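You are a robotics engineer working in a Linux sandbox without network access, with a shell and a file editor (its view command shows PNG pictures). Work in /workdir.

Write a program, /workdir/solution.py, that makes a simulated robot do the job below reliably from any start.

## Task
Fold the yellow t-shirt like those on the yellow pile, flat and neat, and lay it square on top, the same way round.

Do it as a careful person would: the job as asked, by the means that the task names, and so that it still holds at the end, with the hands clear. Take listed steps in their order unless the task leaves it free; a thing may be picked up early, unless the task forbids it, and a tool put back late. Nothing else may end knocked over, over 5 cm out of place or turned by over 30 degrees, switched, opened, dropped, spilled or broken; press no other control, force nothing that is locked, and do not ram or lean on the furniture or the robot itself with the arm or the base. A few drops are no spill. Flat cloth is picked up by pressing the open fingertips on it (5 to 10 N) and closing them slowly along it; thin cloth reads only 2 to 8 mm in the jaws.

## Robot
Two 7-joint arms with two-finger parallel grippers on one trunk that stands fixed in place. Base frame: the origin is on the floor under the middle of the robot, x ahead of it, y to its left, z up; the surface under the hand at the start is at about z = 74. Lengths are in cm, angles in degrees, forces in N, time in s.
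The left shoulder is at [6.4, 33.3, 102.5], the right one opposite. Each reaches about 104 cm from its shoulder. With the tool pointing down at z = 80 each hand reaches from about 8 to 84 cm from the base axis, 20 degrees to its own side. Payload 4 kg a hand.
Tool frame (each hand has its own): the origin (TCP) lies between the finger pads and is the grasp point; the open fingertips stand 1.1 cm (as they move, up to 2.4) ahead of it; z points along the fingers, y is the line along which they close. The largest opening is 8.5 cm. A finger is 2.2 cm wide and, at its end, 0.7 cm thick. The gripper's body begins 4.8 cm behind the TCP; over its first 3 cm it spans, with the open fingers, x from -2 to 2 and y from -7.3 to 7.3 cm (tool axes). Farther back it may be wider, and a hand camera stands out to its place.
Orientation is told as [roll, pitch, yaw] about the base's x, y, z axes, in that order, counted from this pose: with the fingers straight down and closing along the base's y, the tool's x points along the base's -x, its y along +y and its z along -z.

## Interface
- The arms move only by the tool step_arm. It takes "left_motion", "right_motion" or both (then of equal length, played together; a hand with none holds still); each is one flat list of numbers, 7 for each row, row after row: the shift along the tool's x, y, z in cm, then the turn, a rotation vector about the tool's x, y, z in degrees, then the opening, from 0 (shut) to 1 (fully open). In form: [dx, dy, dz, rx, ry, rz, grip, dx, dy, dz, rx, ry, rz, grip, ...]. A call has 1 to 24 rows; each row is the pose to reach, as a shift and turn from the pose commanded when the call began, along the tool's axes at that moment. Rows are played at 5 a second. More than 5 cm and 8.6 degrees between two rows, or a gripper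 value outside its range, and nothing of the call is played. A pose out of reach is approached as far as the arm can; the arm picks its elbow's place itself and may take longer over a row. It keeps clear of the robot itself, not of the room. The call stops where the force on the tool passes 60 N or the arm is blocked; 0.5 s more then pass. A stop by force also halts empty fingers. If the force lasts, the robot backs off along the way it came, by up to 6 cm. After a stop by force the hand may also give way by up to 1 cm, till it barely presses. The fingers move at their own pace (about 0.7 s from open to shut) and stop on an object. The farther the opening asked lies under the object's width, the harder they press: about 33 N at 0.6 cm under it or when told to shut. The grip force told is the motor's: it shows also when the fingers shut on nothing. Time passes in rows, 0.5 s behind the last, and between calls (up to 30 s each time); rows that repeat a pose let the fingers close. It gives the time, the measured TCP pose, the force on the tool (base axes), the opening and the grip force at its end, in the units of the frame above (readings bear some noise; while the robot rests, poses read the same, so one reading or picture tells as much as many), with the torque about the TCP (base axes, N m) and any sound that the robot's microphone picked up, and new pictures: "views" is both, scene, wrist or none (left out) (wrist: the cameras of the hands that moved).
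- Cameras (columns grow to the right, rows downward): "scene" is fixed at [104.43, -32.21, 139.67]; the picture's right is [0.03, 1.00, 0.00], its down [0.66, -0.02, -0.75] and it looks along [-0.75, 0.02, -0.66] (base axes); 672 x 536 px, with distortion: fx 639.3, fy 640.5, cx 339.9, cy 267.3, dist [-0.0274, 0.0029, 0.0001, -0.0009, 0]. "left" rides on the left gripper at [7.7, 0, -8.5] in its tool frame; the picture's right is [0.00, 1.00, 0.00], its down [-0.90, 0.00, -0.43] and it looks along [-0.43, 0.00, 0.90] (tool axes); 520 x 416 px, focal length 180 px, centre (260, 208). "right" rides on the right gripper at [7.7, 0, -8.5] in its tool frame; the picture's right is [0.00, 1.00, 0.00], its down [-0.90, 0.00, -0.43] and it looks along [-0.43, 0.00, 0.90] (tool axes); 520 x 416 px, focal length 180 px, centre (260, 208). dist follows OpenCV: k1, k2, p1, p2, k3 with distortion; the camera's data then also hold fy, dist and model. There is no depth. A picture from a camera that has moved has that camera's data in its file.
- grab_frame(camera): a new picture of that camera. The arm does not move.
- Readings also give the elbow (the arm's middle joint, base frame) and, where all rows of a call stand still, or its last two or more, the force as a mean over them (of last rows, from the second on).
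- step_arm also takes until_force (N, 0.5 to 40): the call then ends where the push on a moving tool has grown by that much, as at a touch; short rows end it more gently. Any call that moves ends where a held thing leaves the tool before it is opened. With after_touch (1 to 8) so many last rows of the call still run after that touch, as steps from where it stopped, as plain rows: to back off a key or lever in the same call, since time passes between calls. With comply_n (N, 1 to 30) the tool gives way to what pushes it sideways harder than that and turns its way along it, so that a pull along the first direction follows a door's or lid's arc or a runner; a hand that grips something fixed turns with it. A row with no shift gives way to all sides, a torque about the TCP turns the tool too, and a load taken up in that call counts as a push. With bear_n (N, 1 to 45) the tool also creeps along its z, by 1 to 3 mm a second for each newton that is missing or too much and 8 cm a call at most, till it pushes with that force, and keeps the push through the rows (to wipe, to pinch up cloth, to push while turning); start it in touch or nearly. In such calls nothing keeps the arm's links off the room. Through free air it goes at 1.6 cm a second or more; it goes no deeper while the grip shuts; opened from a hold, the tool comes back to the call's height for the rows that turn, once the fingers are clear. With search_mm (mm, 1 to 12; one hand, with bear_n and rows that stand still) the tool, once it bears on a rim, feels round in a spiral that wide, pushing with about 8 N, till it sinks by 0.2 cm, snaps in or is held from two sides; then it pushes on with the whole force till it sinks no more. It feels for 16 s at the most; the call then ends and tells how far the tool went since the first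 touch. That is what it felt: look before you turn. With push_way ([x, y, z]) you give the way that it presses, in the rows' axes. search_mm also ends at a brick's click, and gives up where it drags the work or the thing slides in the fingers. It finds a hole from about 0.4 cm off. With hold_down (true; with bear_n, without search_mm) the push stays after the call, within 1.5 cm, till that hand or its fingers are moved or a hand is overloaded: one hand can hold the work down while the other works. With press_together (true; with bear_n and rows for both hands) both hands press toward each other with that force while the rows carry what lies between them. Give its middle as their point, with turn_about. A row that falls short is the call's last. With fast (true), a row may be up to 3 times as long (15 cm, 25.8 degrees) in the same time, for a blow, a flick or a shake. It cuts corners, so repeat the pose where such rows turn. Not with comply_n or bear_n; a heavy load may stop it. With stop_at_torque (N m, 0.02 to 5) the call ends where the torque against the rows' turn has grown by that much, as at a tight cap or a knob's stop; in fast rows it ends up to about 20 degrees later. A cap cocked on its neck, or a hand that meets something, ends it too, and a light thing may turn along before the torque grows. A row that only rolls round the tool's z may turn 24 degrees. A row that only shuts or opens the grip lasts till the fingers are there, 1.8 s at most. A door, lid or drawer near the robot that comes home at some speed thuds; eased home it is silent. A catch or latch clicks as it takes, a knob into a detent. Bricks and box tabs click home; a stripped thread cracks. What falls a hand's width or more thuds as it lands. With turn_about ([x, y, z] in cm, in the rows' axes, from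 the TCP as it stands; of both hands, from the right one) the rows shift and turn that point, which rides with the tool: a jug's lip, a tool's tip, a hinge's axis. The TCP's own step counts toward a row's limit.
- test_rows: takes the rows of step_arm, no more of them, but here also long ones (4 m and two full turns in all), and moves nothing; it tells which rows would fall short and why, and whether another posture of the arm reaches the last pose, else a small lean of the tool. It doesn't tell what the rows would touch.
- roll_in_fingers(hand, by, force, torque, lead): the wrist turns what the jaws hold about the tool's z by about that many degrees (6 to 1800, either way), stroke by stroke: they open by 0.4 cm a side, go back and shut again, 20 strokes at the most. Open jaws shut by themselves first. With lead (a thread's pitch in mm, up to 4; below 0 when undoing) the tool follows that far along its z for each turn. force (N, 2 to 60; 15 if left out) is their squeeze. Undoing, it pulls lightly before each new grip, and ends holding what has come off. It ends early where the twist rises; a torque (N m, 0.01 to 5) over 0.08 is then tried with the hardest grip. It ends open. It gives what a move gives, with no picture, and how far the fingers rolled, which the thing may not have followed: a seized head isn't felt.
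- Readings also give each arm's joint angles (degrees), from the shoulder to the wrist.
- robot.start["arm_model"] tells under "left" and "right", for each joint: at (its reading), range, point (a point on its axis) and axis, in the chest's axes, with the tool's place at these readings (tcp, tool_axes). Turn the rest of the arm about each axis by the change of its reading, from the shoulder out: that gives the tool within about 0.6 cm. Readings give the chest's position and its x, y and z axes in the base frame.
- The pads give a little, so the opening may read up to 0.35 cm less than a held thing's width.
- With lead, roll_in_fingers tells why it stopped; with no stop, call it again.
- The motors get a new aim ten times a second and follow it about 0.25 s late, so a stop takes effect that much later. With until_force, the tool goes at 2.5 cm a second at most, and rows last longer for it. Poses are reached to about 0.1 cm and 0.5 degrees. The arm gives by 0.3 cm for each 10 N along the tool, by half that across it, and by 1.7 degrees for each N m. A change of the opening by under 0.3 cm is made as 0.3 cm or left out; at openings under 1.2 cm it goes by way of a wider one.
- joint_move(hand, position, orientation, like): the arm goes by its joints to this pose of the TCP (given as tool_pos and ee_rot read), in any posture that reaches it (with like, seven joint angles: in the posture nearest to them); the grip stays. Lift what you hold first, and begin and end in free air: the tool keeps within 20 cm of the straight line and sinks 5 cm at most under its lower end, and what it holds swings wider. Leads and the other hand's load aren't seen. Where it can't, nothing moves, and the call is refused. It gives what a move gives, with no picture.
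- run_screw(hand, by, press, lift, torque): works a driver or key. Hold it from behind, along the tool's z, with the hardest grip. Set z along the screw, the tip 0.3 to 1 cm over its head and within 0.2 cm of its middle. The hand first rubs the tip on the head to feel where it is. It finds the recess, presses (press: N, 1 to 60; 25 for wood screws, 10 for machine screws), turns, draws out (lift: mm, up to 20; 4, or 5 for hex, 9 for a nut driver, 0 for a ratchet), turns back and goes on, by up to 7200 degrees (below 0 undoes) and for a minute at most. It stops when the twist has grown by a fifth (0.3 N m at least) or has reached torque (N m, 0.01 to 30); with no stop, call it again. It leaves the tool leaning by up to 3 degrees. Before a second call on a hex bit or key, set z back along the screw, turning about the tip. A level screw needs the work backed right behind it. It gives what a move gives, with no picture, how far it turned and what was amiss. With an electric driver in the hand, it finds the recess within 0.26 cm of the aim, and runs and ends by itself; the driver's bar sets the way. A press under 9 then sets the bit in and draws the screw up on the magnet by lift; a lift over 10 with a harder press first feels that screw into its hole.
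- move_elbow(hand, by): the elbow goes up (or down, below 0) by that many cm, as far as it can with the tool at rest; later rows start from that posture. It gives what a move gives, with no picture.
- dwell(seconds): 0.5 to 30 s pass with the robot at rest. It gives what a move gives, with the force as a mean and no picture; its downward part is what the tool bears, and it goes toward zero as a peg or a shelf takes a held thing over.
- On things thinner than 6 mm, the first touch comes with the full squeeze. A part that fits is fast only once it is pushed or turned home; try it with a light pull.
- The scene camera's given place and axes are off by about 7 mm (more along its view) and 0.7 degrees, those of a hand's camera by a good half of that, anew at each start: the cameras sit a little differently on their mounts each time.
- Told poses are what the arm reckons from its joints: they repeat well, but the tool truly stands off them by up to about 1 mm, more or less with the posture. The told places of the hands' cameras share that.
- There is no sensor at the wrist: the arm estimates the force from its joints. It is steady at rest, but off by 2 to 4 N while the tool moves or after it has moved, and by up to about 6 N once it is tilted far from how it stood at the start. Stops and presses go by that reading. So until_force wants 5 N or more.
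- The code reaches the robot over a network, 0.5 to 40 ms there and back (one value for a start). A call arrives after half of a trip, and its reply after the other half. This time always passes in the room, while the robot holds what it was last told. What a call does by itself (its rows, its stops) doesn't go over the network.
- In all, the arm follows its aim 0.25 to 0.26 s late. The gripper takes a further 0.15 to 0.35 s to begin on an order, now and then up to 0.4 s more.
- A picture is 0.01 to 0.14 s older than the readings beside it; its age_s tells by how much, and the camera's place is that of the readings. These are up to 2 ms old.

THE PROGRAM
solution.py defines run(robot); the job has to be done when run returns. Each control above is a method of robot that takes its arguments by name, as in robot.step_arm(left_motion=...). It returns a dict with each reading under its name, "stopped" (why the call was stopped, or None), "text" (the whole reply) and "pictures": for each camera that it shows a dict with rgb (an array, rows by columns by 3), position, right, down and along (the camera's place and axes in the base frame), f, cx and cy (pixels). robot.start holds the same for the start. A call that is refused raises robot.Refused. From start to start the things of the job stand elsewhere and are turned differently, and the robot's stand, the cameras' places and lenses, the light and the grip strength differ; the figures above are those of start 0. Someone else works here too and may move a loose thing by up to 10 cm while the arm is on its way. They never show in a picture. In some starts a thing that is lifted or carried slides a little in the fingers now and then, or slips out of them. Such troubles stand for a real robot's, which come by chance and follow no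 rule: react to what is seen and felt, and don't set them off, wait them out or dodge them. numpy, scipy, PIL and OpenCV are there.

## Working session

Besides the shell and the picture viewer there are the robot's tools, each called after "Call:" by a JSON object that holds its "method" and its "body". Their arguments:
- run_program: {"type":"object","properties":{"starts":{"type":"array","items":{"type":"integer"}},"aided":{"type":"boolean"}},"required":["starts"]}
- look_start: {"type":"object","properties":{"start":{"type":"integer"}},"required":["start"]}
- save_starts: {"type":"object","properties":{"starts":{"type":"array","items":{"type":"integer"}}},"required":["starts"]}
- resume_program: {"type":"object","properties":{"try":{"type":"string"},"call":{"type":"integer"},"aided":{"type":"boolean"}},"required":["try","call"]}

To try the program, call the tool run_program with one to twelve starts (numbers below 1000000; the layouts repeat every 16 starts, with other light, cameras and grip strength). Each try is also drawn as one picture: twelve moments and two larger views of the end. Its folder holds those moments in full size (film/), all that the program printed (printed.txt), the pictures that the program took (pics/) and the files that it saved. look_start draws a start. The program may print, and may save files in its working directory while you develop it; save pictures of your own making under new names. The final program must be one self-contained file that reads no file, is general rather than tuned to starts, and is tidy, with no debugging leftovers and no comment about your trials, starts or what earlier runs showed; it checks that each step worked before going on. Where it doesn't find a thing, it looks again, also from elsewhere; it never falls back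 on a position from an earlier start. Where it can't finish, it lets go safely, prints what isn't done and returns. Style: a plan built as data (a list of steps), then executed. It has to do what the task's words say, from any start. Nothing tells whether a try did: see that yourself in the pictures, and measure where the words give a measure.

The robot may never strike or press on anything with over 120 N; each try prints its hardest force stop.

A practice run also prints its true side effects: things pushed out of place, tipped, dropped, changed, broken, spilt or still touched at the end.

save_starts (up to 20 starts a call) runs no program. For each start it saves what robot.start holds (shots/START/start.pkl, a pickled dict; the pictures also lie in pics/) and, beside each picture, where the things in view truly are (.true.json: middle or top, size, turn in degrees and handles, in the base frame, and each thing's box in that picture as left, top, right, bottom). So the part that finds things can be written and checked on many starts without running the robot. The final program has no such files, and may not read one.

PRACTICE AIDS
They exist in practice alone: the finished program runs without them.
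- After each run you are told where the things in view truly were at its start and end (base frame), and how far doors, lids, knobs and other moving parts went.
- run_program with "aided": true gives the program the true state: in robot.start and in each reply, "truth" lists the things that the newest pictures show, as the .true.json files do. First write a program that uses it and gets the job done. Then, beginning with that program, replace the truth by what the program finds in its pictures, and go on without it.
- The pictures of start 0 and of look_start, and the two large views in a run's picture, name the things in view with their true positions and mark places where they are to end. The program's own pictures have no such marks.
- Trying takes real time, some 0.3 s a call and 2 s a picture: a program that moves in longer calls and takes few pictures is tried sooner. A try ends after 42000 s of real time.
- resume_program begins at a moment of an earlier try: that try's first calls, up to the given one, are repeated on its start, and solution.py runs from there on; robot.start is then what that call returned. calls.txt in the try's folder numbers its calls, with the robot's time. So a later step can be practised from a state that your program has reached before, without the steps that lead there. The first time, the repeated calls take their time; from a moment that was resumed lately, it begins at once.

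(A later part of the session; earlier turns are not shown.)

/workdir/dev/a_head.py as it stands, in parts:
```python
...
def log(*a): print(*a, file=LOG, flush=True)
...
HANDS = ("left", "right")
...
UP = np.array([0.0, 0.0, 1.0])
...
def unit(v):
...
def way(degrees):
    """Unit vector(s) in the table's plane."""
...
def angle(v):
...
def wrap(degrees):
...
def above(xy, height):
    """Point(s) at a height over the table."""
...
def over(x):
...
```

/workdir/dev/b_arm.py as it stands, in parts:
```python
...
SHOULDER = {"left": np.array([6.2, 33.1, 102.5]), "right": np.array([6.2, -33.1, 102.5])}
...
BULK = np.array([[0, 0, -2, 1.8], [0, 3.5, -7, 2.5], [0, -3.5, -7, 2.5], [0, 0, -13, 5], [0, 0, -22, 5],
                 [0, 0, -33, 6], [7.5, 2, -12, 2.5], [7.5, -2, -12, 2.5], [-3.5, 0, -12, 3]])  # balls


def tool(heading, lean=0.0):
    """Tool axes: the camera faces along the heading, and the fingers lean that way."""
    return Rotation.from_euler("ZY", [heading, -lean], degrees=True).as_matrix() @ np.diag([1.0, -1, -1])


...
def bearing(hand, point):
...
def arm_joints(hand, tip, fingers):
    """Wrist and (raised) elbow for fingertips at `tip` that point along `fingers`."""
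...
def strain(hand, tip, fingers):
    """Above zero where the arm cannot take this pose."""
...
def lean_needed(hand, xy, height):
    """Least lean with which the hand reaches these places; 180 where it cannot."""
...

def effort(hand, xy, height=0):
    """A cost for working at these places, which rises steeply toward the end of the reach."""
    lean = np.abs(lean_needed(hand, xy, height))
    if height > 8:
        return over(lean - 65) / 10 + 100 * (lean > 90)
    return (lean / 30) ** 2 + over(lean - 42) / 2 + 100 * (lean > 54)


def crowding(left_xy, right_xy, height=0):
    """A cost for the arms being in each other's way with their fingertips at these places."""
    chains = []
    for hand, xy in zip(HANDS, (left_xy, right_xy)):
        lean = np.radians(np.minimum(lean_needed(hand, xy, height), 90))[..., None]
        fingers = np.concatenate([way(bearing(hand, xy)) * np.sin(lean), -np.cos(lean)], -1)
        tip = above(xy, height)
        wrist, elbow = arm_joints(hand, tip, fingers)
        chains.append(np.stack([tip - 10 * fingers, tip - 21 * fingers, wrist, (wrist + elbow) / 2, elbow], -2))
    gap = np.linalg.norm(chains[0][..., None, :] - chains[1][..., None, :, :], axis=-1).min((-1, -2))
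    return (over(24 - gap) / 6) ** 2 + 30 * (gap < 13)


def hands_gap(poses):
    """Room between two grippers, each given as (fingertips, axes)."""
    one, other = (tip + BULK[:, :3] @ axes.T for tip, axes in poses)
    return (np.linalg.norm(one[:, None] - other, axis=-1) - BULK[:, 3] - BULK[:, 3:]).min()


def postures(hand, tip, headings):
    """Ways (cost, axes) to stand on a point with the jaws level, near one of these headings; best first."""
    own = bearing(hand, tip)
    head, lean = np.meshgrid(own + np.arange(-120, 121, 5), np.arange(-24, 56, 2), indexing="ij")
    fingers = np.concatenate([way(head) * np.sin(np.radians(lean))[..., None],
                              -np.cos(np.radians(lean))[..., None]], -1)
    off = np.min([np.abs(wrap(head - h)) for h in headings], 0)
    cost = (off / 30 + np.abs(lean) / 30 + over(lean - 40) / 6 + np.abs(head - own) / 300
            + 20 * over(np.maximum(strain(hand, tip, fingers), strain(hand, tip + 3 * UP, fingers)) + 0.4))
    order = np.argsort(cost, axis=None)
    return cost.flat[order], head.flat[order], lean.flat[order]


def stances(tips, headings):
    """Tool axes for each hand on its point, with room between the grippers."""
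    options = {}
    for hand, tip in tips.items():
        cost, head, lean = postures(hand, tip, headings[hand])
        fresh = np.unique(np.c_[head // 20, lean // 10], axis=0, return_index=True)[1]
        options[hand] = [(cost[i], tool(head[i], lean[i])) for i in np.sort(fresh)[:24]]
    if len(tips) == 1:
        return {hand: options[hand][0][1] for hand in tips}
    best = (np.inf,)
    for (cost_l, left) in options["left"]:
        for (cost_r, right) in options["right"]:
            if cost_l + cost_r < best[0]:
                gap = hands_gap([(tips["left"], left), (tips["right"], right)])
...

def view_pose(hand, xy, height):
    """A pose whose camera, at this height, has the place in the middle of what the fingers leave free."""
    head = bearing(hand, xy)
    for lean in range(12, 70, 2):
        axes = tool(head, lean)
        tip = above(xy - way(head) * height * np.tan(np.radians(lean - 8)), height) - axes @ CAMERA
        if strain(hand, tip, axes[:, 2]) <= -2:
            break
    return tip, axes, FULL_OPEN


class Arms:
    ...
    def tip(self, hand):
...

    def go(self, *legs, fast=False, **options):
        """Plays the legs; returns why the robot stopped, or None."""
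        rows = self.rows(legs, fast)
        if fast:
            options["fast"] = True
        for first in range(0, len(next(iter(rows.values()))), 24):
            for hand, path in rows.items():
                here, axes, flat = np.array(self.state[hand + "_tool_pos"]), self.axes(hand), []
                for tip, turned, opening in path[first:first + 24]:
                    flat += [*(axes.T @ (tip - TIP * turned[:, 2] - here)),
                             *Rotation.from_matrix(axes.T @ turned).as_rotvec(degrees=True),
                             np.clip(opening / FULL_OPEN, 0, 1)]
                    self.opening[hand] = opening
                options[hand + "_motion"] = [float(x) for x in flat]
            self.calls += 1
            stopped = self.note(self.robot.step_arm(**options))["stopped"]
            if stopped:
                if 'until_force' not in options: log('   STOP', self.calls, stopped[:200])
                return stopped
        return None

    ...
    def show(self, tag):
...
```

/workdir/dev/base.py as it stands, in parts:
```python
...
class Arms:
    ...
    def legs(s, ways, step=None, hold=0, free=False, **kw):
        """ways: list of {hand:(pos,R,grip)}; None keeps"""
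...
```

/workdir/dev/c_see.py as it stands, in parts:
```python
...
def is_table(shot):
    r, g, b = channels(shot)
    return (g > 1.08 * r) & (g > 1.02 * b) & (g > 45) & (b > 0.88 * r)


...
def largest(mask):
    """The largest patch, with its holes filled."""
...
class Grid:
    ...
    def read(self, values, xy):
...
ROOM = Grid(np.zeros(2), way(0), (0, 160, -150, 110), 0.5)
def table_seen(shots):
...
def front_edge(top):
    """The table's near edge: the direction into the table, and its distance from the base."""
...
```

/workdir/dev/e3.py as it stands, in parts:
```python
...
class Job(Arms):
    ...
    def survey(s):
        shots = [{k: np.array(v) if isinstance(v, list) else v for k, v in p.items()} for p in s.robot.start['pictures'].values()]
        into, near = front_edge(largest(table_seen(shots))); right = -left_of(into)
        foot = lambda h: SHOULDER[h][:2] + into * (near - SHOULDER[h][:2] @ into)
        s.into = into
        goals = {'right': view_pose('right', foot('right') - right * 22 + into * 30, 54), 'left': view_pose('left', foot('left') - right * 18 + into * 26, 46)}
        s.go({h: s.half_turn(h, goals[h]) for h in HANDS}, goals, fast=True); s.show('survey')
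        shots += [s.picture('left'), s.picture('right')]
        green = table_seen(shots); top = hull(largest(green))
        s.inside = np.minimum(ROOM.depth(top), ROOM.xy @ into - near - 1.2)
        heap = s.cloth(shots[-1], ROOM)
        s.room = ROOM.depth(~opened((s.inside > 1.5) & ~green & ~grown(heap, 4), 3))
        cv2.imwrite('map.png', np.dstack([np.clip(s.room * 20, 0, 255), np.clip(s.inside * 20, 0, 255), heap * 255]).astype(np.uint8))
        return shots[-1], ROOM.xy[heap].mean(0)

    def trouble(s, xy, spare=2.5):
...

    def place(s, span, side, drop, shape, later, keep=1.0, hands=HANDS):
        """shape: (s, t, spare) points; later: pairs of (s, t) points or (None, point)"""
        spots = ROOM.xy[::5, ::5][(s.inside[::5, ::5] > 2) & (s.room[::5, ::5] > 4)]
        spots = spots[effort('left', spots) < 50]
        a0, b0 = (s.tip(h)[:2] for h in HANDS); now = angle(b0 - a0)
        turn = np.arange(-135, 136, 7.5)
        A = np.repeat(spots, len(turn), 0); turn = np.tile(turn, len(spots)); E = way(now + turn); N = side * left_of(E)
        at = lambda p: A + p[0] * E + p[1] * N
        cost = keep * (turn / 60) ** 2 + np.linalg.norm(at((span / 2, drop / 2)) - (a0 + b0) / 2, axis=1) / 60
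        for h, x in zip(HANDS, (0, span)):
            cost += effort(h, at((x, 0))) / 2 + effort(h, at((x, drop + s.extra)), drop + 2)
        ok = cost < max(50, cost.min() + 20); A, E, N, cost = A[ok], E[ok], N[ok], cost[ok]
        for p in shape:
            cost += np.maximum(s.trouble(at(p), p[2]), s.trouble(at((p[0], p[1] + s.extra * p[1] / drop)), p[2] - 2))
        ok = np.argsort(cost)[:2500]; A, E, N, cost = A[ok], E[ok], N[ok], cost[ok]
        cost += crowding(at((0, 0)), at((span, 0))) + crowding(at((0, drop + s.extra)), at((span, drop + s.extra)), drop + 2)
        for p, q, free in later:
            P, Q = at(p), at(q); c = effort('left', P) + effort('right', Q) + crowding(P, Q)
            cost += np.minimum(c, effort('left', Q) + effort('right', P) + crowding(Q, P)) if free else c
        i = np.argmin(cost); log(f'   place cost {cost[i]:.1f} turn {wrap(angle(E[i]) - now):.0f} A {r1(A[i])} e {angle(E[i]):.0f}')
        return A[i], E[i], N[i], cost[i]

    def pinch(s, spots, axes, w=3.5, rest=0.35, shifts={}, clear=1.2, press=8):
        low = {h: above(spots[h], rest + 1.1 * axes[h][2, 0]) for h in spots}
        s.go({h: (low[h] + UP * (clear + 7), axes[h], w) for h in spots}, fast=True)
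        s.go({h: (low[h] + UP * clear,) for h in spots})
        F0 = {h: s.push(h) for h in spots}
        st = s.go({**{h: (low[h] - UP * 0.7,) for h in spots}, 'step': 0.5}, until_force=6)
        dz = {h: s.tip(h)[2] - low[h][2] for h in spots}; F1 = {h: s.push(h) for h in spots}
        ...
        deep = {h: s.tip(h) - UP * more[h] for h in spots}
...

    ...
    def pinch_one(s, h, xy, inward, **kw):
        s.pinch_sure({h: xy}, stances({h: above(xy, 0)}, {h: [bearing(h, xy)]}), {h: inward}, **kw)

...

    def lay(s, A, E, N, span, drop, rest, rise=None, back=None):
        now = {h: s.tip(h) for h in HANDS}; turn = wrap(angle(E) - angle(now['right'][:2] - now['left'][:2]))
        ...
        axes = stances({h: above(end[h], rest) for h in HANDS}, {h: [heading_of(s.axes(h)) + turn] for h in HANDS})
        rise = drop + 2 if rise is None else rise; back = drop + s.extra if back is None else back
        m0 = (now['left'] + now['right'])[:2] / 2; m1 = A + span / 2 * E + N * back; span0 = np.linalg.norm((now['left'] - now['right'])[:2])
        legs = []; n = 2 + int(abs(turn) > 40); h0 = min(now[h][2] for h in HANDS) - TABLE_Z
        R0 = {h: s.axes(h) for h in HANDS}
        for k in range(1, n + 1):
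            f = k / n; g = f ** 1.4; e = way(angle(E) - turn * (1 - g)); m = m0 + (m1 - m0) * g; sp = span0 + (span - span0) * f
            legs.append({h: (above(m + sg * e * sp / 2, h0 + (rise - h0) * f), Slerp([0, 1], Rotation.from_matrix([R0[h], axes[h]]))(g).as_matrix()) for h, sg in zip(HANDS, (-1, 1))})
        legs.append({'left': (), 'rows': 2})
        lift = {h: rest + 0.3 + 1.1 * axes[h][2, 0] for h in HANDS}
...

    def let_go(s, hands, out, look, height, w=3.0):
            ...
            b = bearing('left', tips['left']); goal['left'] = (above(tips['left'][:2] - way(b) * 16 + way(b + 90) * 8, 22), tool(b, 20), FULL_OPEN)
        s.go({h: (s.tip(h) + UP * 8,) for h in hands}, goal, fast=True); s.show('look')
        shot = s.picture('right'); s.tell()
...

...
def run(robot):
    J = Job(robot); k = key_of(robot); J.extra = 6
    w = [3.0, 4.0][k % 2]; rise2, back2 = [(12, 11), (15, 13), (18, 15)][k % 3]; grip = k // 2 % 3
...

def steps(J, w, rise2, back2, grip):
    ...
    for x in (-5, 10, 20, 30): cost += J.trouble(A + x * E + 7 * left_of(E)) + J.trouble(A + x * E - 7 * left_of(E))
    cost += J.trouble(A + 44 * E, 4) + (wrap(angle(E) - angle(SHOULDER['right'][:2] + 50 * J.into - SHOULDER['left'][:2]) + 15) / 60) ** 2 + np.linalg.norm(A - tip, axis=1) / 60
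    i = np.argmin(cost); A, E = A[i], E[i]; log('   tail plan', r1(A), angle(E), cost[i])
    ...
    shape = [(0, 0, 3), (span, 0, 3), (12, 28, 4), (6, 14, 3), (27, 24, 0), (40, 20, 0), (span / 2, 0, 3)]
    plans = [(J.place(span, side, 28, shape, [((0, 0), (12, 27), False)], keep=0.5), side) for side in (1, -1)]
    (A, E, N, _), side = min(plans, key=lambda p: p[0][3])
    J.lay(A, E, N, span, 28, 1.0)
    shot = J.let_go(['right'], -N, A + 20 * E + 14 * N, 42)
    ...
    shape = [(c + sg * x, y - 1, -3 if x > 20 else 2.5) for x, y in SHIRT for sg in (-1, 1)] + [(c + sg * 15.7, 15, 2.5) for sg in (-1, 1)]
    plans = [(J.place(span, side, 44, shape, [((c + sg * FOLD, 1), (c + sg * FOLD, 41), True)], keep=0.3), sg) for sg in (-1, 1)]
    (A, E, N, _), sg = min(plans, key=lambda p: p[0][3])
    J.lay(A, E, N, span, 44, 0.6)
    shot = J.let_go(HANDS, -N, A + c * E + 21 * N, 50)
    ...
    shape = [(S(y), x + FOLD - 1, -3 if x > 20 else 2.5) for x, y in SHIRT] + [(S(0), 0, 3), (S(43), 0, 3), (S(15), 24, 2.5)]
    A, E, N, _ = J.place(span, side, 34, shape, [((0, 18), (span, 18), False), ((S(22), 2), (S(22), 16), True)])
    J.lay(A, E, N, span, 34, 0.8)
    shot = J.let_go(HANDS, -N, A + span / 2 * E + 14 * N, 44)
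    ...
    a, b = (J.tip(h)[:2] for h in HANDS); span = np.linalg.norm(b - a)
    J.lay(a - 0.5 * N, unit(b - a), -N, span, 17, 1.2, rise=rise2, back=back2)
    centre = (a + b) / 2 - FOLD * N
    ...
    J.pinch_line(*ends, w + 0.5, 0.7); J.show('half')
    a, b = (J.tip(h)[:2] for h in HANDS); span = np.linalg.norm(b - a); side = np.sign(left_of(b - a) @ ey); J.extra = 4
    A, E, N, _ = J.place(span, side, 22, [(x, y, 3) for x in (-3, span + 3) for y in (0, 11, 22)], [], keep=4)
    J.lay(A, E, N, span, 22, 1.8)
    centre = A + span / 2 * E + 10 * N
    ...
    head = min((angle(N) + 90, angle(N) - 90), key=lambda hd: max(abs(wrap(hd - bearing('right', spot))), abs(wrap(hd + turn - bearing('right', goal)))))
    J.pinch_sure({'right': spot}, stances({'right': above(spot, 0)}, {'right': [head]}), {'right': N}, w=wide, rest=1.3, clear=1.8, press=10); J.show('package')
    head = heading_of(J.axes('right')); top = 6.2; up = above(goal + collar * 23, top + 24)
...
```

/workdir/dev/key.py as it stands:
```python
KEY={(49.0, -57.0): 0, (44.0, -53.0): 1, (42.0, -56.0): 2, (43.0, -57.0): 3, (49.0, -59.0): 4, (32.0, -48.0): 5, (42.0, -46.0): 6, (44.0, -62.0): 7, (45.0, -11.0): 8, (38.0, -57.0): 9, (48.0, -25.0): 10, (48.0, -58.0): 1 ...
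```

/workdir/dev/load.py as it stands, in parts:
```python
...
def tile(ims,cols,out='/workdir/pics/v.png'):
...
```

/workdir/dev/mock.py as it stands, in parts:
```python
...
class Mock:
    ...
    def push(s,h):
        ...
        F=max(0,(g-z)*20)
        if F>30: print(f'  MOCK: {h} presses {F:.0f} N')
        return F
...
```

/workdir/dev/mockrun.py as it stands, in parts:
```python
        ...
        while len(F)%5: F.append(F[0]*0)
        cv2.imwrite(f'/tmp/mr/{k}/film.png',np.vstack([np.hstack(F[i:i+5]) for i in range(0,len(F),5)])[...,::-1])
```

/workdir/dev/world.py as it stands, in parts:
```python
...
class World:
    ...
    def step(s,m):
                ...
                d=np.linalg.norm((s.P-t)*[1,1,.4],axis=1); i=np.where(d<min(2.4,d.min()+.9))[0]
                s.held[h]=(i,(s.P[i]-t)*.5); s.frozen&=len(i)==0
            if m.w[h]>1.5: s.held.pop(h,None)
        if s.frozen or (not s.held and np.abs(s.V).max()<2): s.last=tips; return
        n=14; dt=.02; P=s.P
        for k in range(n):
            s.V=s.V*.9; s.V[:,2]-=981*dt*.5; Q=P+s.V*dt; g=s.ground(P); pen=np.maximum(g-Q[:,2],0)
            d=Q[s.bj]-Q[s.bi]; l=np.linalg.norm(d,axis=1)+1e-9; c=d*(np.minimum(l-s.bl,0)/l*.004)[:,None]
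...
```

View /workdir/pics/v.png

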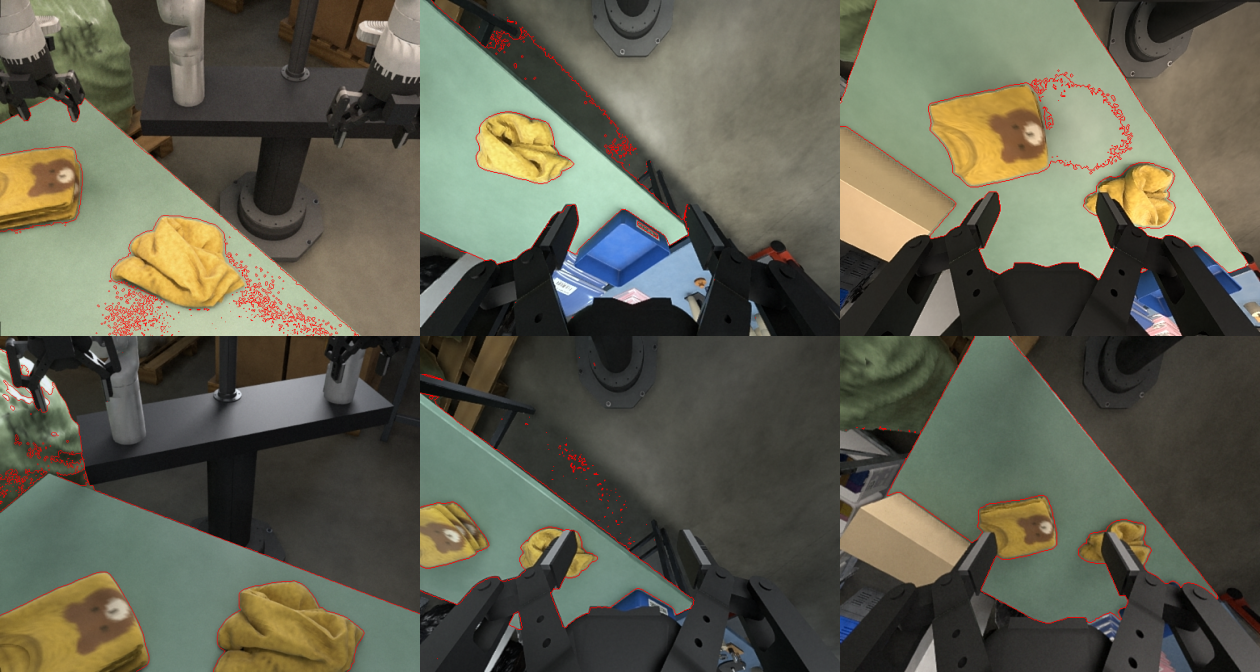

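```bash
cd /workdir; python3 - <<'E'
import re
s=open('dev/c_see.py').read()
s=s.replace('''    return (g > 1.08 * r) & (g > 1.02 * b) & (g > 45) & (b > 0.88 * r)
''','''    tint = (g - r) / (g + 1)
    green = (g > 1.01 * b) & (b > 0.88 * r)
    sure = green & (tint > 0.08) & (g > 60)
    if not sure.any():
        return sure
    return green & (tint > 0.45 * np.median(tint[sure])) & (g > 0.55 * np.median(g[sure]))
''')
open('dev/c_see.py','w').write(s)
s=open('dev/b_arm.py').read()
a=s.index('def effort'); b=s.index('def postures')
s=s[:a]+'''def effort(hand, xy, height=0):
    """A cost for working at these places, which rises steeply toward the end of the reach."""
    lean = np.abs(lean_needed(hand, xy, height))
    if height > 8:
        return over(lean - 60) / 10 + 100 * (lean > 84)
    return (lean / 30) ** 2 + over(lean - 42) / 2 + 100 * (lean > 54)


def body(hand, tip, axes):
    """The centres of the balls (see RADII) that fill gripper and arm."""
    wrist, elbow = arm_joints(hand, tip, axes[..., 2])
    links = [wrist + share * (elbow - wrist) for share in (1 / 3, 2 / 3, 1)]
    links += [elbow + share * (SHOULDER[hand] - elbow) for share in (0.25, 0.5, 0.75, 1)]
    gripper = tip[..., None, :] + np.einsum("...ij,bj->...bi", axes, BULK[:, :3])
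    return np.concatenate([gripper, np.stack(links, -2)], -2)


def room_between(left, right):
    """The gap between two bodies."""
    square = (left ** 2).sum(-1)[..., None] + (right ** 2).sum(-1)[..., None, :] - 2 * left @ np.swapaxes(right, -1, -2)
    return (np.sqrt(over(square)) - RADII - RADII[:, None]).min((-1, -2))


def crowding(left_xy, right_xy, height=0):
    """A cost for the arms being in each other's way with their fingertips at these places."""
    bodies = [body(hand, above(xy, height), tool(bearing(hand, xy), np.minimum(lean_needed(hand, xy, height), 90)))
              for hand, xy in zip(HANDS, (left_xy, right_xy))]
    gap = room_between(*bodies)
    return (over(12 - gap) / 5) ** 2 + 3 * over(4 - gap)


'''+s[b:]
s=s.replace('''[-3.5, 0, -12, 3]])  # balls
''','''[-3.5, 0, -12, 3]])  # balls
RADII = np.r_[BULK[:, 3], [5.5] * 7]
''')
s=s.replace('''    return Rotation.from_euler("ZY", [heading, -lean], degrees=True).as_matrix() @ np.diag([1.0, -1, -1])
''','''    heading, lean = np.broadcast_arrays(np.radians(heading), np.radians(lean))
    ahead = np.stack([np.cos(heading), np.sin(heading), 0 * heading], -1)
    sine, cosine = np.sin(lean)[..., None], np.cos(lean)[..., None]
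    return np.stack([cosine * ahead + sine * UP, np.cross(ahead, UP), sine * ahead - cosine * UP], -1)
''')
a=s.index('def postures'); b=s.index('def view_pose')
s=s[:a]+'''def postures(hand, tip, headings):
    """The best few ways (costs, axes) to stand on a point with the jaws level, near one of these headings."""
    own = bearing(hand, tip)
    head, lean = (a.ravel() for a in np.meshgrid(own + np.arange(-120, 121, 5), np.arange(-24, 56, 2)))
    axes = tool(head, lean)
    off = np.min([np.abs(wrap(head - h)) for h in headings], 0)
    stretch = np.maximum(strain(hand, tip, axes[..., 2]), strain(hand, tip + 3 * UP, axes[..., 2]))
    cost = off / 30 + np.abs(lean) / 30 + over(lean - 40) / 6 + np.abs(head - own) / 300 + 20 * over(stretch + 0.4)
    order = np.argsort(cost)
    kinds = np.unique((head // 20 * 100 + lean // 10)[order], return_index=True)[1]
    best = order[np.sort(kinds)[:30]]
    return cost[best], axes[best]


def stances(tips, headings, idle=None):
    """Tool axes for each hand on its point, with room between the arms; `idle` is the body of a hand at rest."""
    options = {hand: postures(hand, tip, headings[hand]) for hand, tip in tips.items()}
    bodies = [body(hand, tips[hand], options[hand][1]) if hand in tips else idle[None] for hand in HANDS]
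    costs = [options[hand][0] if hand in tips else np.zeros(1) for hand in HANDS]
    gap = room_between(bodies[0][:, None], bodies[1][None])
    cost = costs[0][:, None] + costs[1] + over(8 - gap) / 2 + 2 * over(4 - gap)
    best = dict(zip(HANDS, np.unravel_index(np.argmin(cost), cost.shape)))
    return {hand: options[hand][1][best[hand]] for hand in tips}


'''+s[b:]
s=s.replace('''    def go(self, *legs, fast=False, **options):
        """Plays the legs; returns why the robot stopped, or None."""
        rows = self.rows(legs, fast)
''','''    def body(self, hand):
        return body(hand, self.tip(hand), self.axes(hand))

    def clearance(self, rows):
        """The least gap between the arms along these rows."""
        return room_between(*(body(hand, *(np.array([row[i] for row in rows[hand]]) for i in (0, 1)))
                              if hand in rows else self.body(hand) for hand in HANDS)).min()

    def travel(self, goals, first=()):
        """Takes empty hands through free air, one after the other where they would meet."""
        orders = [[goals]] + [[{hand: goals[hand]} for hand in order] for order in (HANDS, HANDS[::-1]) if len(goals) > 1]
        options = []
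        for order in orders:
            options.append(self.rows([*first, *order], True))
            if self.clearance(options[-1]) > 5:
                return self.play(options[-1], fast=True)
        return self.play(max(options, key=self.clearance), fast=True)

    def go(self, *legs, fast=False, **options):
        return self.play(self.rows(legs, fast), fast, **options)

    def play(self, rows, fast=False, **options):
        """Returns why the robot stopped, or None."""
        if self.clearance(rows) < 4: log('   TIGHT', self.calls + 1, round(self.clearance(rows), 1))
''')
open('dev/b_arm.py','w').write(s)
s=open('dev/e3.py').read()
s=s.replace("front_edge(largest(table_seen(shots)))","front_edge(largest(table_seen(shots)))").replace("for p in s.robot.start['pictures'].values()]","for p in (s.robot.start['pictures'][h] for h in HANDS)]")
s=s.replace("stances({h: above(xy, 0)}, {h: [bearing(h, xy)]})","stances({h: above(xy, 0)}, {h: [bearing(h, xy)]}, s.body(HANDS[h == 'left']))")
s=s.replace("stances({'right': above(spot, 0)}, {'right': [head]})","stances({'right': above(spot, 0)}, {'right': [head]}, J.body('left'))")
s=s.replace("s.go({h: (low[h] + UP * (clear + 7), axes[h], w) for h in spots}, fast=True)","s.travel({h: (low[h] + UP * (clear + 8), axes[h], w) for h in spots})")
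s=s.replace("s.go({h: (s.tip(h) + UP * 8,) for h in hands}, goal, fast=True); s.show('look')","s.travel(goal, [{h: (s.tip(h) + UP * 7,) for h in hands}]); s.show('look')")
s=s.replace("""            cost += effort(h, at((x, 0))) / 2 + effort(h, at((x, drop + s.extra)), drop + 2)
""","""            cost += effort(h, at((x, 0))) / 2 + effort(h, at((x, drop + s.extra)), drop + 2) + s.cramped(at((x, -2)))
""")
s=s.replace("P, Q = at(p), at(q); c = effort","P, Q = at(p), at(q); cost += s.cramped(P) + s.cramped(Q); c = effort")
s=s.replace("    def place(s,","    def cramped(s, xy):\n        return over(7 - ROOM.read(s.room, xy)) ** 2 / 4\n\n    def place(s,")
s=s.replace("cost += J.trouble(A + 44 * E, 4) +","cost += J.trouble(A + 44 * E, 4) + J.cramped(A + 46 * E) + J.cramped(A) +")
s=s.replace("""e = way(angle(E) - turn * (1 - g)); m = m0 + (m1 - m0) * g; sp = span0 + (span - span0) * f
            legs.append({h: (above(m + sg * e * sp / 2,""","""e = way(angle(E) - turn * (1 - g)); m = m0 + (m1 - m0) * g; sp = span0 + (span - span0) * f
            legs.append({h: (above(m + sg * e * sp,""").replace("for h, sg in zip(HANDS, (-1, 1))})","for h, sg in zip(HANDS, (0, 1))})").replace("m0 = (now['left'] + now['right'])[:2] / 2; m1 = A + span / 2 * E + N * back;","m0 = now['left'][:2]; m1 = A + N * back;")
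s=s.replace("ok = np.argsort(cost)[:2500]","ok = np.argsort(cost)[:1500]")
open('dev/e3.py','w').write(s)
s=open('dev/mock.py').read()
s=s.replace("print(f'  MOCK: {h} presses {F:.0f} N')","print(f'  MOCK: {h} presses {F:.0f} N call {s.calls+1}')")
open('dev/mock.py','w').write(s)
E
cat > dev/mall.sh <<'E'
cd /workdir
(OMP_NUM_THREADS=1 python3 dev/mockrun.py 0 1 2 3 4 5 6 7 > /tmp/o1 2>&1 & OMP_NUM_THREADS=1 python3 dev/mockrun.py 8 9 10 11 12 13 14 15 > /tmp/o2 2>&1; wait); cat /tmp/o1 /tmp/o2 | uniq -w 22 | cut -c1-170
for k in $(seq 0 15); do echo $k $(grep -o "place cost [0-9.]*" /tmp/mr/$k/log.txt | cut -c12-) L: $(grep "pinch left" /tmp/mr/$k/log.txt | grep -o "lean [0-9-]*" | cut -c6-) $(grep TIGHT /tmp/mr/$k/log.txt | sed 's/TIGHT /T/'); done
E
cat dev/a_head.py dev/b_arm.py dev/c_see.py dev/key.py dev/e3.py > solution.py; bash dev/mall.sh
```

```text
/workdir/solution.py:632: RankWarning: Polyfit may be poorly conditioned
  xs = np.arange(6, span - 5, 2.0); fit = np.polyfit(xs, [edge(G, M, x, -side) for x in xs], 1); log('   fold edge', fit)
  MOCK: left row 14/24 short by 5.9 cm 4 deg at [ 49. -58. 110.] q=[  75.   85.   76.    2.   13.   42. -129.]
failed RuntimeError('stopped')
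0 time 58 calls 36 short 1 gap 5 {32: 9, 33: 11, 34: 11, 35: 11, 36: 5}
  MOCK: left row 17/24 short by 3.7 cm 3 deg at [ 91. -22. 110.] q=[ 25.  87. -53.   2. -37.  32. -12.]
failed RuntimeError('stopped')
1 time 60 calls 37 short 1 gap 17 {}
2 time 107 calls 72 short 0 gap 12 {52: 12, 56: 13}
3 time 111 calls 72 short 0 gap 9 {52: 9, 53: 11}
4 time 109 calls 71 short 0 gap 12 {51: 12}
5 time 108 calls 71 short 0 gap 10 {51: 10, 52: 12, 54: 13, 55: 12, 56: 13}
6 time 109 calls 72 short 0 gap 8 {51: 8, 52: 10, 53: 12, 55: 11}
7 time 107 calls 72 short 0 gap 13 {}
8 time 109 calls 72 short 0 gap 12 {52: 12}
  MOCK: gripper body at the table left
9 time 109 calls 72 short 0 gap 15 {}
10 time 110 calls 73 short 0 gap 9 {65: 9}
11 time 107 calls 72 short 0 gap 9 {52: 11, 53: 11, 54: 11, 55: 9, 56: 9, 57: 9, 58: 11}
12 time 110 calls 72 short 0 gap 13 {}
13 time 108 calls 71 short 0 gap 13 {}
  MOCK: left row 11/24 short by 1.1 cm 1 deg at [ 48. -57. 106.] q=[  77.   87.   68.    2.   21.   39. -125.]
failed RuntimeError('stopped')
14 time 56 calls 36 short 1 gap 7 {32: 8, 33: 9, 34: 9, 35: 9, 36: 7}
failed TypeError('expected non-empty vector for x')
15 time 66 calls 41 short 0 gap 13 {4: 13}
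0 3.3 0.6 2.7 13.6 98.2 L: 16 40 T29 3.6 T32 -1.9 T33 0.4 T34 2.1 T35 1.9 T36 -7.2
1 2.8 0.4 1.6 10.5 16.7 L: 16 -24
2 3.7 0.4 2.0 12.4 8.5 4.1 L: 16 40 30 38 T29 3.7 T30 3.1 T52 0.4 T53 1.9 T54 4.0 T56 1.2
3 3.0 0.4 2.2 10.5 15.9 17.9 L: 20 -22 38 40 T52 -2.4 T53 -0.2 T54 2.3 T55 3.3 T56 2.2 T58 3.2
4 5.3 0.9 2.5 17.7 34.5 6.1 L: 24 40 40 38 T28 3.8 T29 3.1 T51 0.8 T52 2.6 T55 2.5 T57 2.4
5 3.9 0.8 2.9 18.1 20.7 23.8 L: 24 40 40 40 T29 3.6 T51 -1.1 T52 0.9 T53 2.6 T54 3.1 T55 2.4 T57 2.3
6 1.9 0.6 4.1 12.9 19.6 20.4 L: 18 40 24 40 T29 4.0 T51 -3.5 T52 -1.0 T53 1.8 T54 2.9 T55 0.1 T58 3.6
7 4.4 0.9 2.8 21.3 13.8 4.5 L: 24 34 36 40 T30 3.9 T52 1.5 T53 3.1
8 2.1 1.7 4.9 3.2 9.5 8.1 L: 0 0 30 4 T52 -0.3 T53 2.4 T56 3.9
9 3.6 0.9 3.0 18.6 12.3 9.3 L: 26 40 40 54 T30 3.4 T58 2.3
10 0.8 0.9 5.4 6.3 12.4 19.8 L: 6 12 10 40 T55 2.6 T65 -1.6
11 3.1 0.4 1.8 10.3 7.4 37.8 L: 12 40 16 50 T33 2.7 T52 1.6 T53 1.6 T54 1.6 T55 -0.1 T56 -0.1 T57 0.4 T58 1.9
12 5.9 0.8 3.3 18.7 16.1 6.8 L: 26 34 34 40 T30 3.5 T52 0.9 T53 3.2 T58 2.0
13 3.6 0.4 1.8 9.2 16.9 4.2 L: 14 42 30 40 T29 3.5 T51 1.9 T52 3.3
14 3.6 1.0 2.7 20.1 110.2 L: 28 50 T28 3.8 T29 3.9 T32 -2.5 T33 -0.6 T34 -0.6 T35 -0.7 T36 -2.6
15 3.8 1.7 4.5 16.7 78.3 L: 18 40 T4 2.4 T6 3.6 T28 3.2 T29 1.6
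```

```bash
cd /workdir; python3 - <<'E'
exec(open('/workdir/dev/load.py').read())
ims=[]
for k in (0,1,14,15,3,6,11,10):
    im=cv2.imread(f'/tmp/mr/{k}/film.png'); F=[im[i:i+160,j:j+280] for i in range(0,im.shape[0],160) for j in range(0,1400,280)]
    F=[f for f in F if f.any()]; F=F[4:][:9]+[F[0]*0]*9
    ims+=[cv2.putText(cv2.resize(f[:,40:250],None,fx=.75,fy=.75),str(k),(2,14),0,.5,(0,0,255),2) for f in F[:9]]
tile(ims,9)
E
grep -v truth /tmp/mr/0/log.txt | sed -n '/\[30\]/,/STOP/p' | cut -c1-150;  grep -v truth /tmp/mr/1/log.txt | sed -n '/\[30\]/,/STOP/p' | cut -c1-150
```

```text
[30] look t=49.2 
    l: [40.3, -19.6, 96.0] head -64 lean 20 F[0, 0, 0] w8.5 q[52, 32, -6, 79, 0, 50, 8] 
    r: [56.5, -35.5, 111.8] head -3 lean 12 F[0, 0, 0] w8.5 q[-7, 17, -6, 70, 2, 81, -1]
   flat: hem 25.347583711273145 len 25.42174266253201 area 1001.25 face 1.0
   pinch left at [53.2, -27.4] head 68 lean -24 stop True dz 0.73 F 0 3.2 9.5 more 0.19 width 0.36
   pinch right at [42.5, -40.2] head -130 lean 0 stop True dz 0.72 F 0 0 0 more 0.44 width 0.36
[36] first side t=55.2 
    l: [52.8, -27.9, 74.4] head 68 lean 24 F[0, 0, np.float64(9.5)] w0.36 q[43, 75, -1, 30, -24, 67, -103] 
    r: [42.6, -40.2, 74.6] head -130 lean 0 F[0, 0, 0] w0.36 q[-2, 36, 12, 121, -17, 25, -103]
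   place cost 16.7 turn 45 A [52.5, -27.5] e -85
   STOP 37 short
```

View /workdir/pics/v.png

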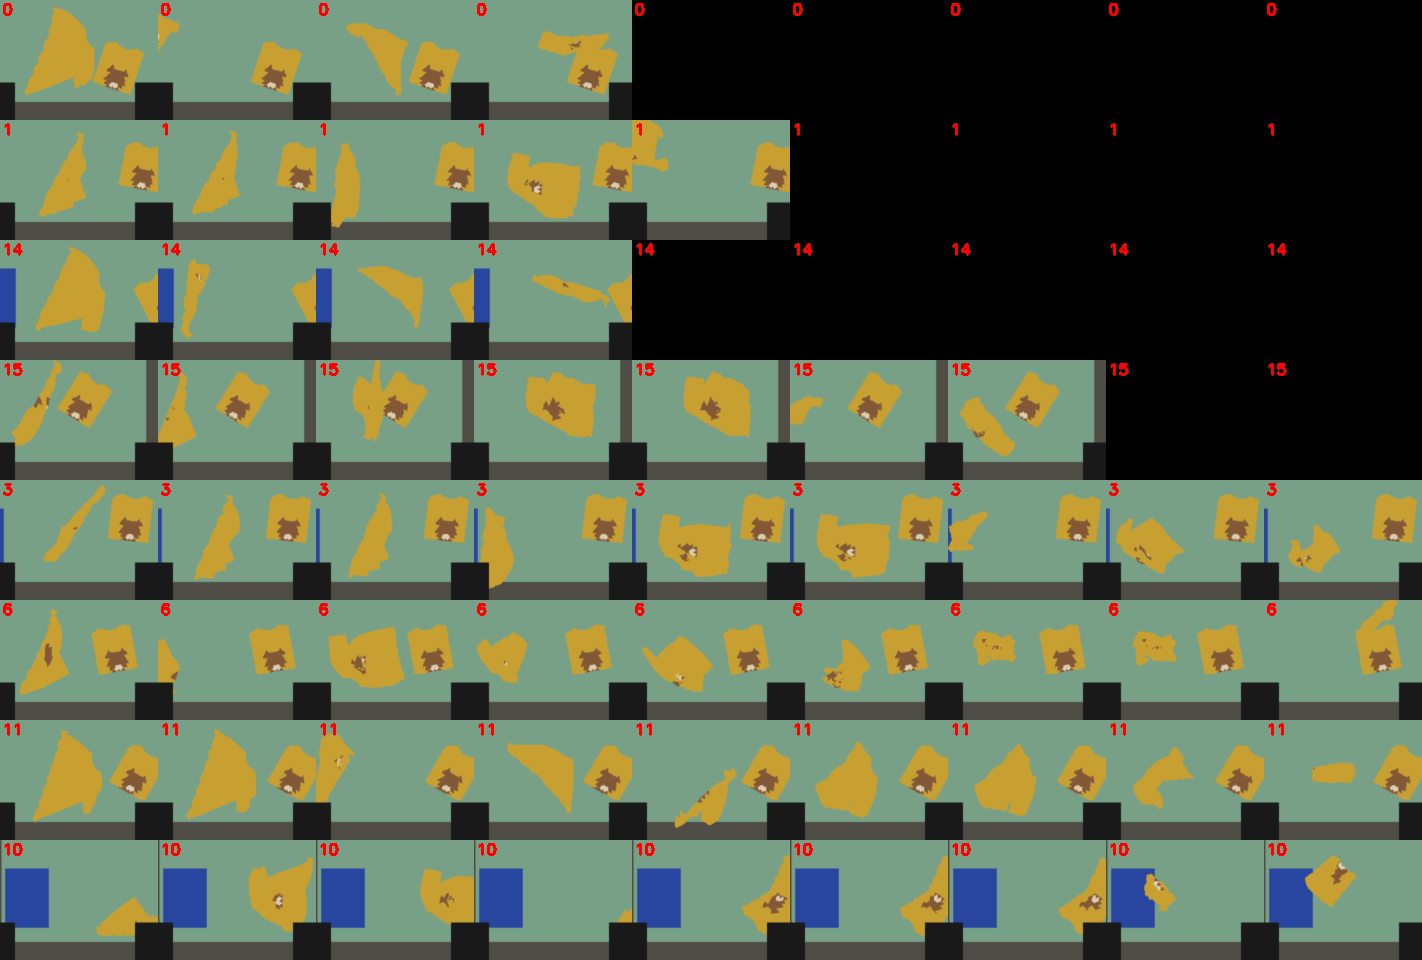

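```bash
cd /workdir; python3 - <<'E'
s=open('dev/world.py').read()
s=s.replace("s.held[h]=(i,(s.P[i]-t)*.5);","i=np.where(np.linalg.norm(s.X-[6,43.5],axis=1)<1.8)[0] if s.frozen else i; s.held[h]=(i,(s.P[i]-t)*(0 if s.frozen else .5));").replace("s.V=s.V*.9; s.V[:,2]-=981*dt*.5","s.V=s.V*.93; s.V[:,2]-=981*dt*.8").replace("n=14; dt=.02","n=18; dt=.02")
open('dev/world.py','w').write(s)
s=open('dev/e3.py').read()
s=s.replace("def place(s, span, side, drop, shape, later, keep=1.0, hands=HANDS):","def place(s, span, side, drop, back, shape, later, keep=1.0):")
s=s.replace("at((x, drop + s.extra))","at((x, back))").replace("at((0, drop + s.extra)), at((span, drop + s.extra))","at((0, back)), at((span, back))").replace("p[1] + s.extra * p[1] / drop","p[1] * back / drop")
s=s.replace("def lay(s, A, E, N, span, drop, rest, rise=None, back=None):","def lay(s, A, E, N, span, ramp, rest):")
s=s.replace("rise = drop + 2 if rise is None else rise; back = drop + s.extra if back is None else back","back, rise = ramp[0]")
s=s.replace("legs.append({'left': (), 'rows': 2})","legs.append({'left': (), 'rows': 3})\n        legs += [{**{h: (above(end[h] + N * x, z), axes[h]) for h in HANDS}, 'step': 3.5} for x, z in ramp[1:]]")
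s=s.replace("J.place(span, side, 28, shape,","J.place(span, side, 28, 34, shape,").replace("J.lay(A, E, N, span, 28, 1.0)","J.lay(A, E, N, span, [(34, 30), (24, 23)], 1.0)")
s=s.replace("J.place(span, side, 44, shape,","J.place(span, side, 44, 51, shape,").replace("J.lay(A, E, N, span, 44, 0.6)","J.lay(A, E, N, span, [(51, 46), (39, 38)], 0.6)")
s=s.replace("J.place(span, side, 34, shape,","J.place(span, side, 34, 31, shape,").replace("J.lay(A, E, N, span, 34, 0.8)","J.lay(A, E, N, span, [(31, 35), (28, 25), (21, 19)], 0.8)")
s=s.replace("J.lay(a - 0.5 * N, unit(b - a), -N, span, 17, 1.2, rise=rise2, back=back2)","J.lay(a - 0.5 * N, unit(b - a), -N, span, [(back2, rise2)], 1.2)")
s=s.replace("J.place(span, side, 22, [","J.place(span, side, 22, 27, [").replace("J.lay(A, E, N, span, 22, 1.8)","J.lay(A, E, N, span, [(27, 24), (18, 17.5)], 1.8)").replace("; J.extra = 4","").replace("; J.extra = 6","")
open('dev/e3.py','w').write(s)
E
cat dev/a_head.py dev/b_arm.py dev/c_see.py dev/key.py dev/e3.py > solution.py; bash dev/mall.sh; python3 - <<'E'
exec(open('/workdir/dev/load.py').read())
ims=[]
for k in (0,1,14,15,3,6,11,10):
    im=cv2.imread(f'/tmp/mr/{k}/film.png'); F=[im[i:i+160,j:j+280] for i in range(0,im.shape[0],160) for j in range(0,1400,280)]
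    F=[f for f in F if f.any()]; F=F[-9:]+[F[0]*0]*9
    ims+=[cv2.putText(cv2.resize(f[:,40:250],None,fx=.7,fy=.7),str(k),(2,14),0,.5,(0,0,255),2) for f in F[:9]]
tile(ims,9)
E
```

```text
0 time 113 calls 73 short 0 gap 14 {}
1 time 113 calls 72 short 0 gap 14 {}
2 time 113 calls 72 short 0 gap 14 {}
3 time 111 calls 72 short 0 gap 14 {}
4 time 110 calls 72 short 0 gap 15 {}
5 time 110 calls 72 short 0 gap 15 {}
6 time 112 calls 73 short 0 gap 13 {56: 13}
7 time 113 calls 72 short 0 gap 15 {}
8 time 110 calls 72 short 0 gap 10 {52: 10, 53: 12}
9 time 110 calls 72 short 0 gap 16 {}
10 time 114 calls 74 short 0 gap 12 {66: 12}
11 time 113 calls 72 short 0 gap 14 {}
12 time 112 calls 73 short 0 gap 14 {}
13 time 112 calls 72 short 0 gap 14 {}
14 time 111 calls 72 short 0 gap 15 {}
15 time 112 calls 73 short 0 gap 13 {4: 13}
0 3.2 0.5 3.1 14.6 6.8 11.4 L: 18 40 26 46 T52 2.3 T55 3.5 T56 2.1
1 3.3 0.4 2.2 10.7 6.2 7.7 L: 20 36 40 44 T30 3.8 T52 2.7 T58 1.3
2 3.7 0.4 2.6 12.6 6.5 8.4 L: 18 40 38 42 T30 3.4 T52 2.1 T56 3.7 T58 2.2
3 3.9 0.5 2.7 11.1 6.2 9.2 L: 20 36 38 42 T29 4.0 T30 3.0 T52 2.0 T55 3.4 T56 2.8 T58 3.2
4 4.5 0.8 3.0 18.5 8.3 7.4 L: 26 40 40 48 T52 3.2 T58 1.0
5 3.7 0.8 3.6 20.1 8.0 7.0 L: 28 38 42 50 T29 3.6 T30 2.6 T52 3.0 T58 2.2
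6 1.9 0.5 5.6 14.4 7.0 14.4 L: 18 32 12 50 T52 2.9 T55 3.2 T56 1.7
7 4.3 1.0 3.4 22.5 8.5 9.1 L: 26 40 48 54 T58 2.0
8 1.8 1.5 4.8 3.3 8.3 15.3 L: 0 0 24 -2 T52 -1.6 T53 0.6 T54 3.2 T56 2.5
9 3.7 0.9 2.9 18.5 8.3 6.3 L: 28 40 44 50 T30 3.4 T58 2.8
10 0.9 1.1 5.0 5.7 11.1 11.9 L: 6 0 6 40 T56 2.8 T66 0.9
11 3.3 0.4 2.3 10.3 5.9 9.2 L: 16 32 40 40 T52 2.1 T55 3.4 T56 3.2 T58 3.4
12 5.1 0.8 3.9 17.7 8.9 8.6 L: 24 40 44 50 T55 4.0 T56 2.5
13 3.1 0.5 2.1 9.8 6.1 9.0 L: 18 36 40 44 T29 4.0 T30 3.0 T52 2.3 T55 3.9 T56 3.8 T58 1.1
14 3.5 0.9 3.2 21.1 8.7 5.8 L: 28 36 44 48 T30 3.6 T52 3.0 T58 2.2
15 4.0 1.8 4.8 22.4 12.3 18.3 L: 16 40 20 40 T4 2.4 T6 3.6
```

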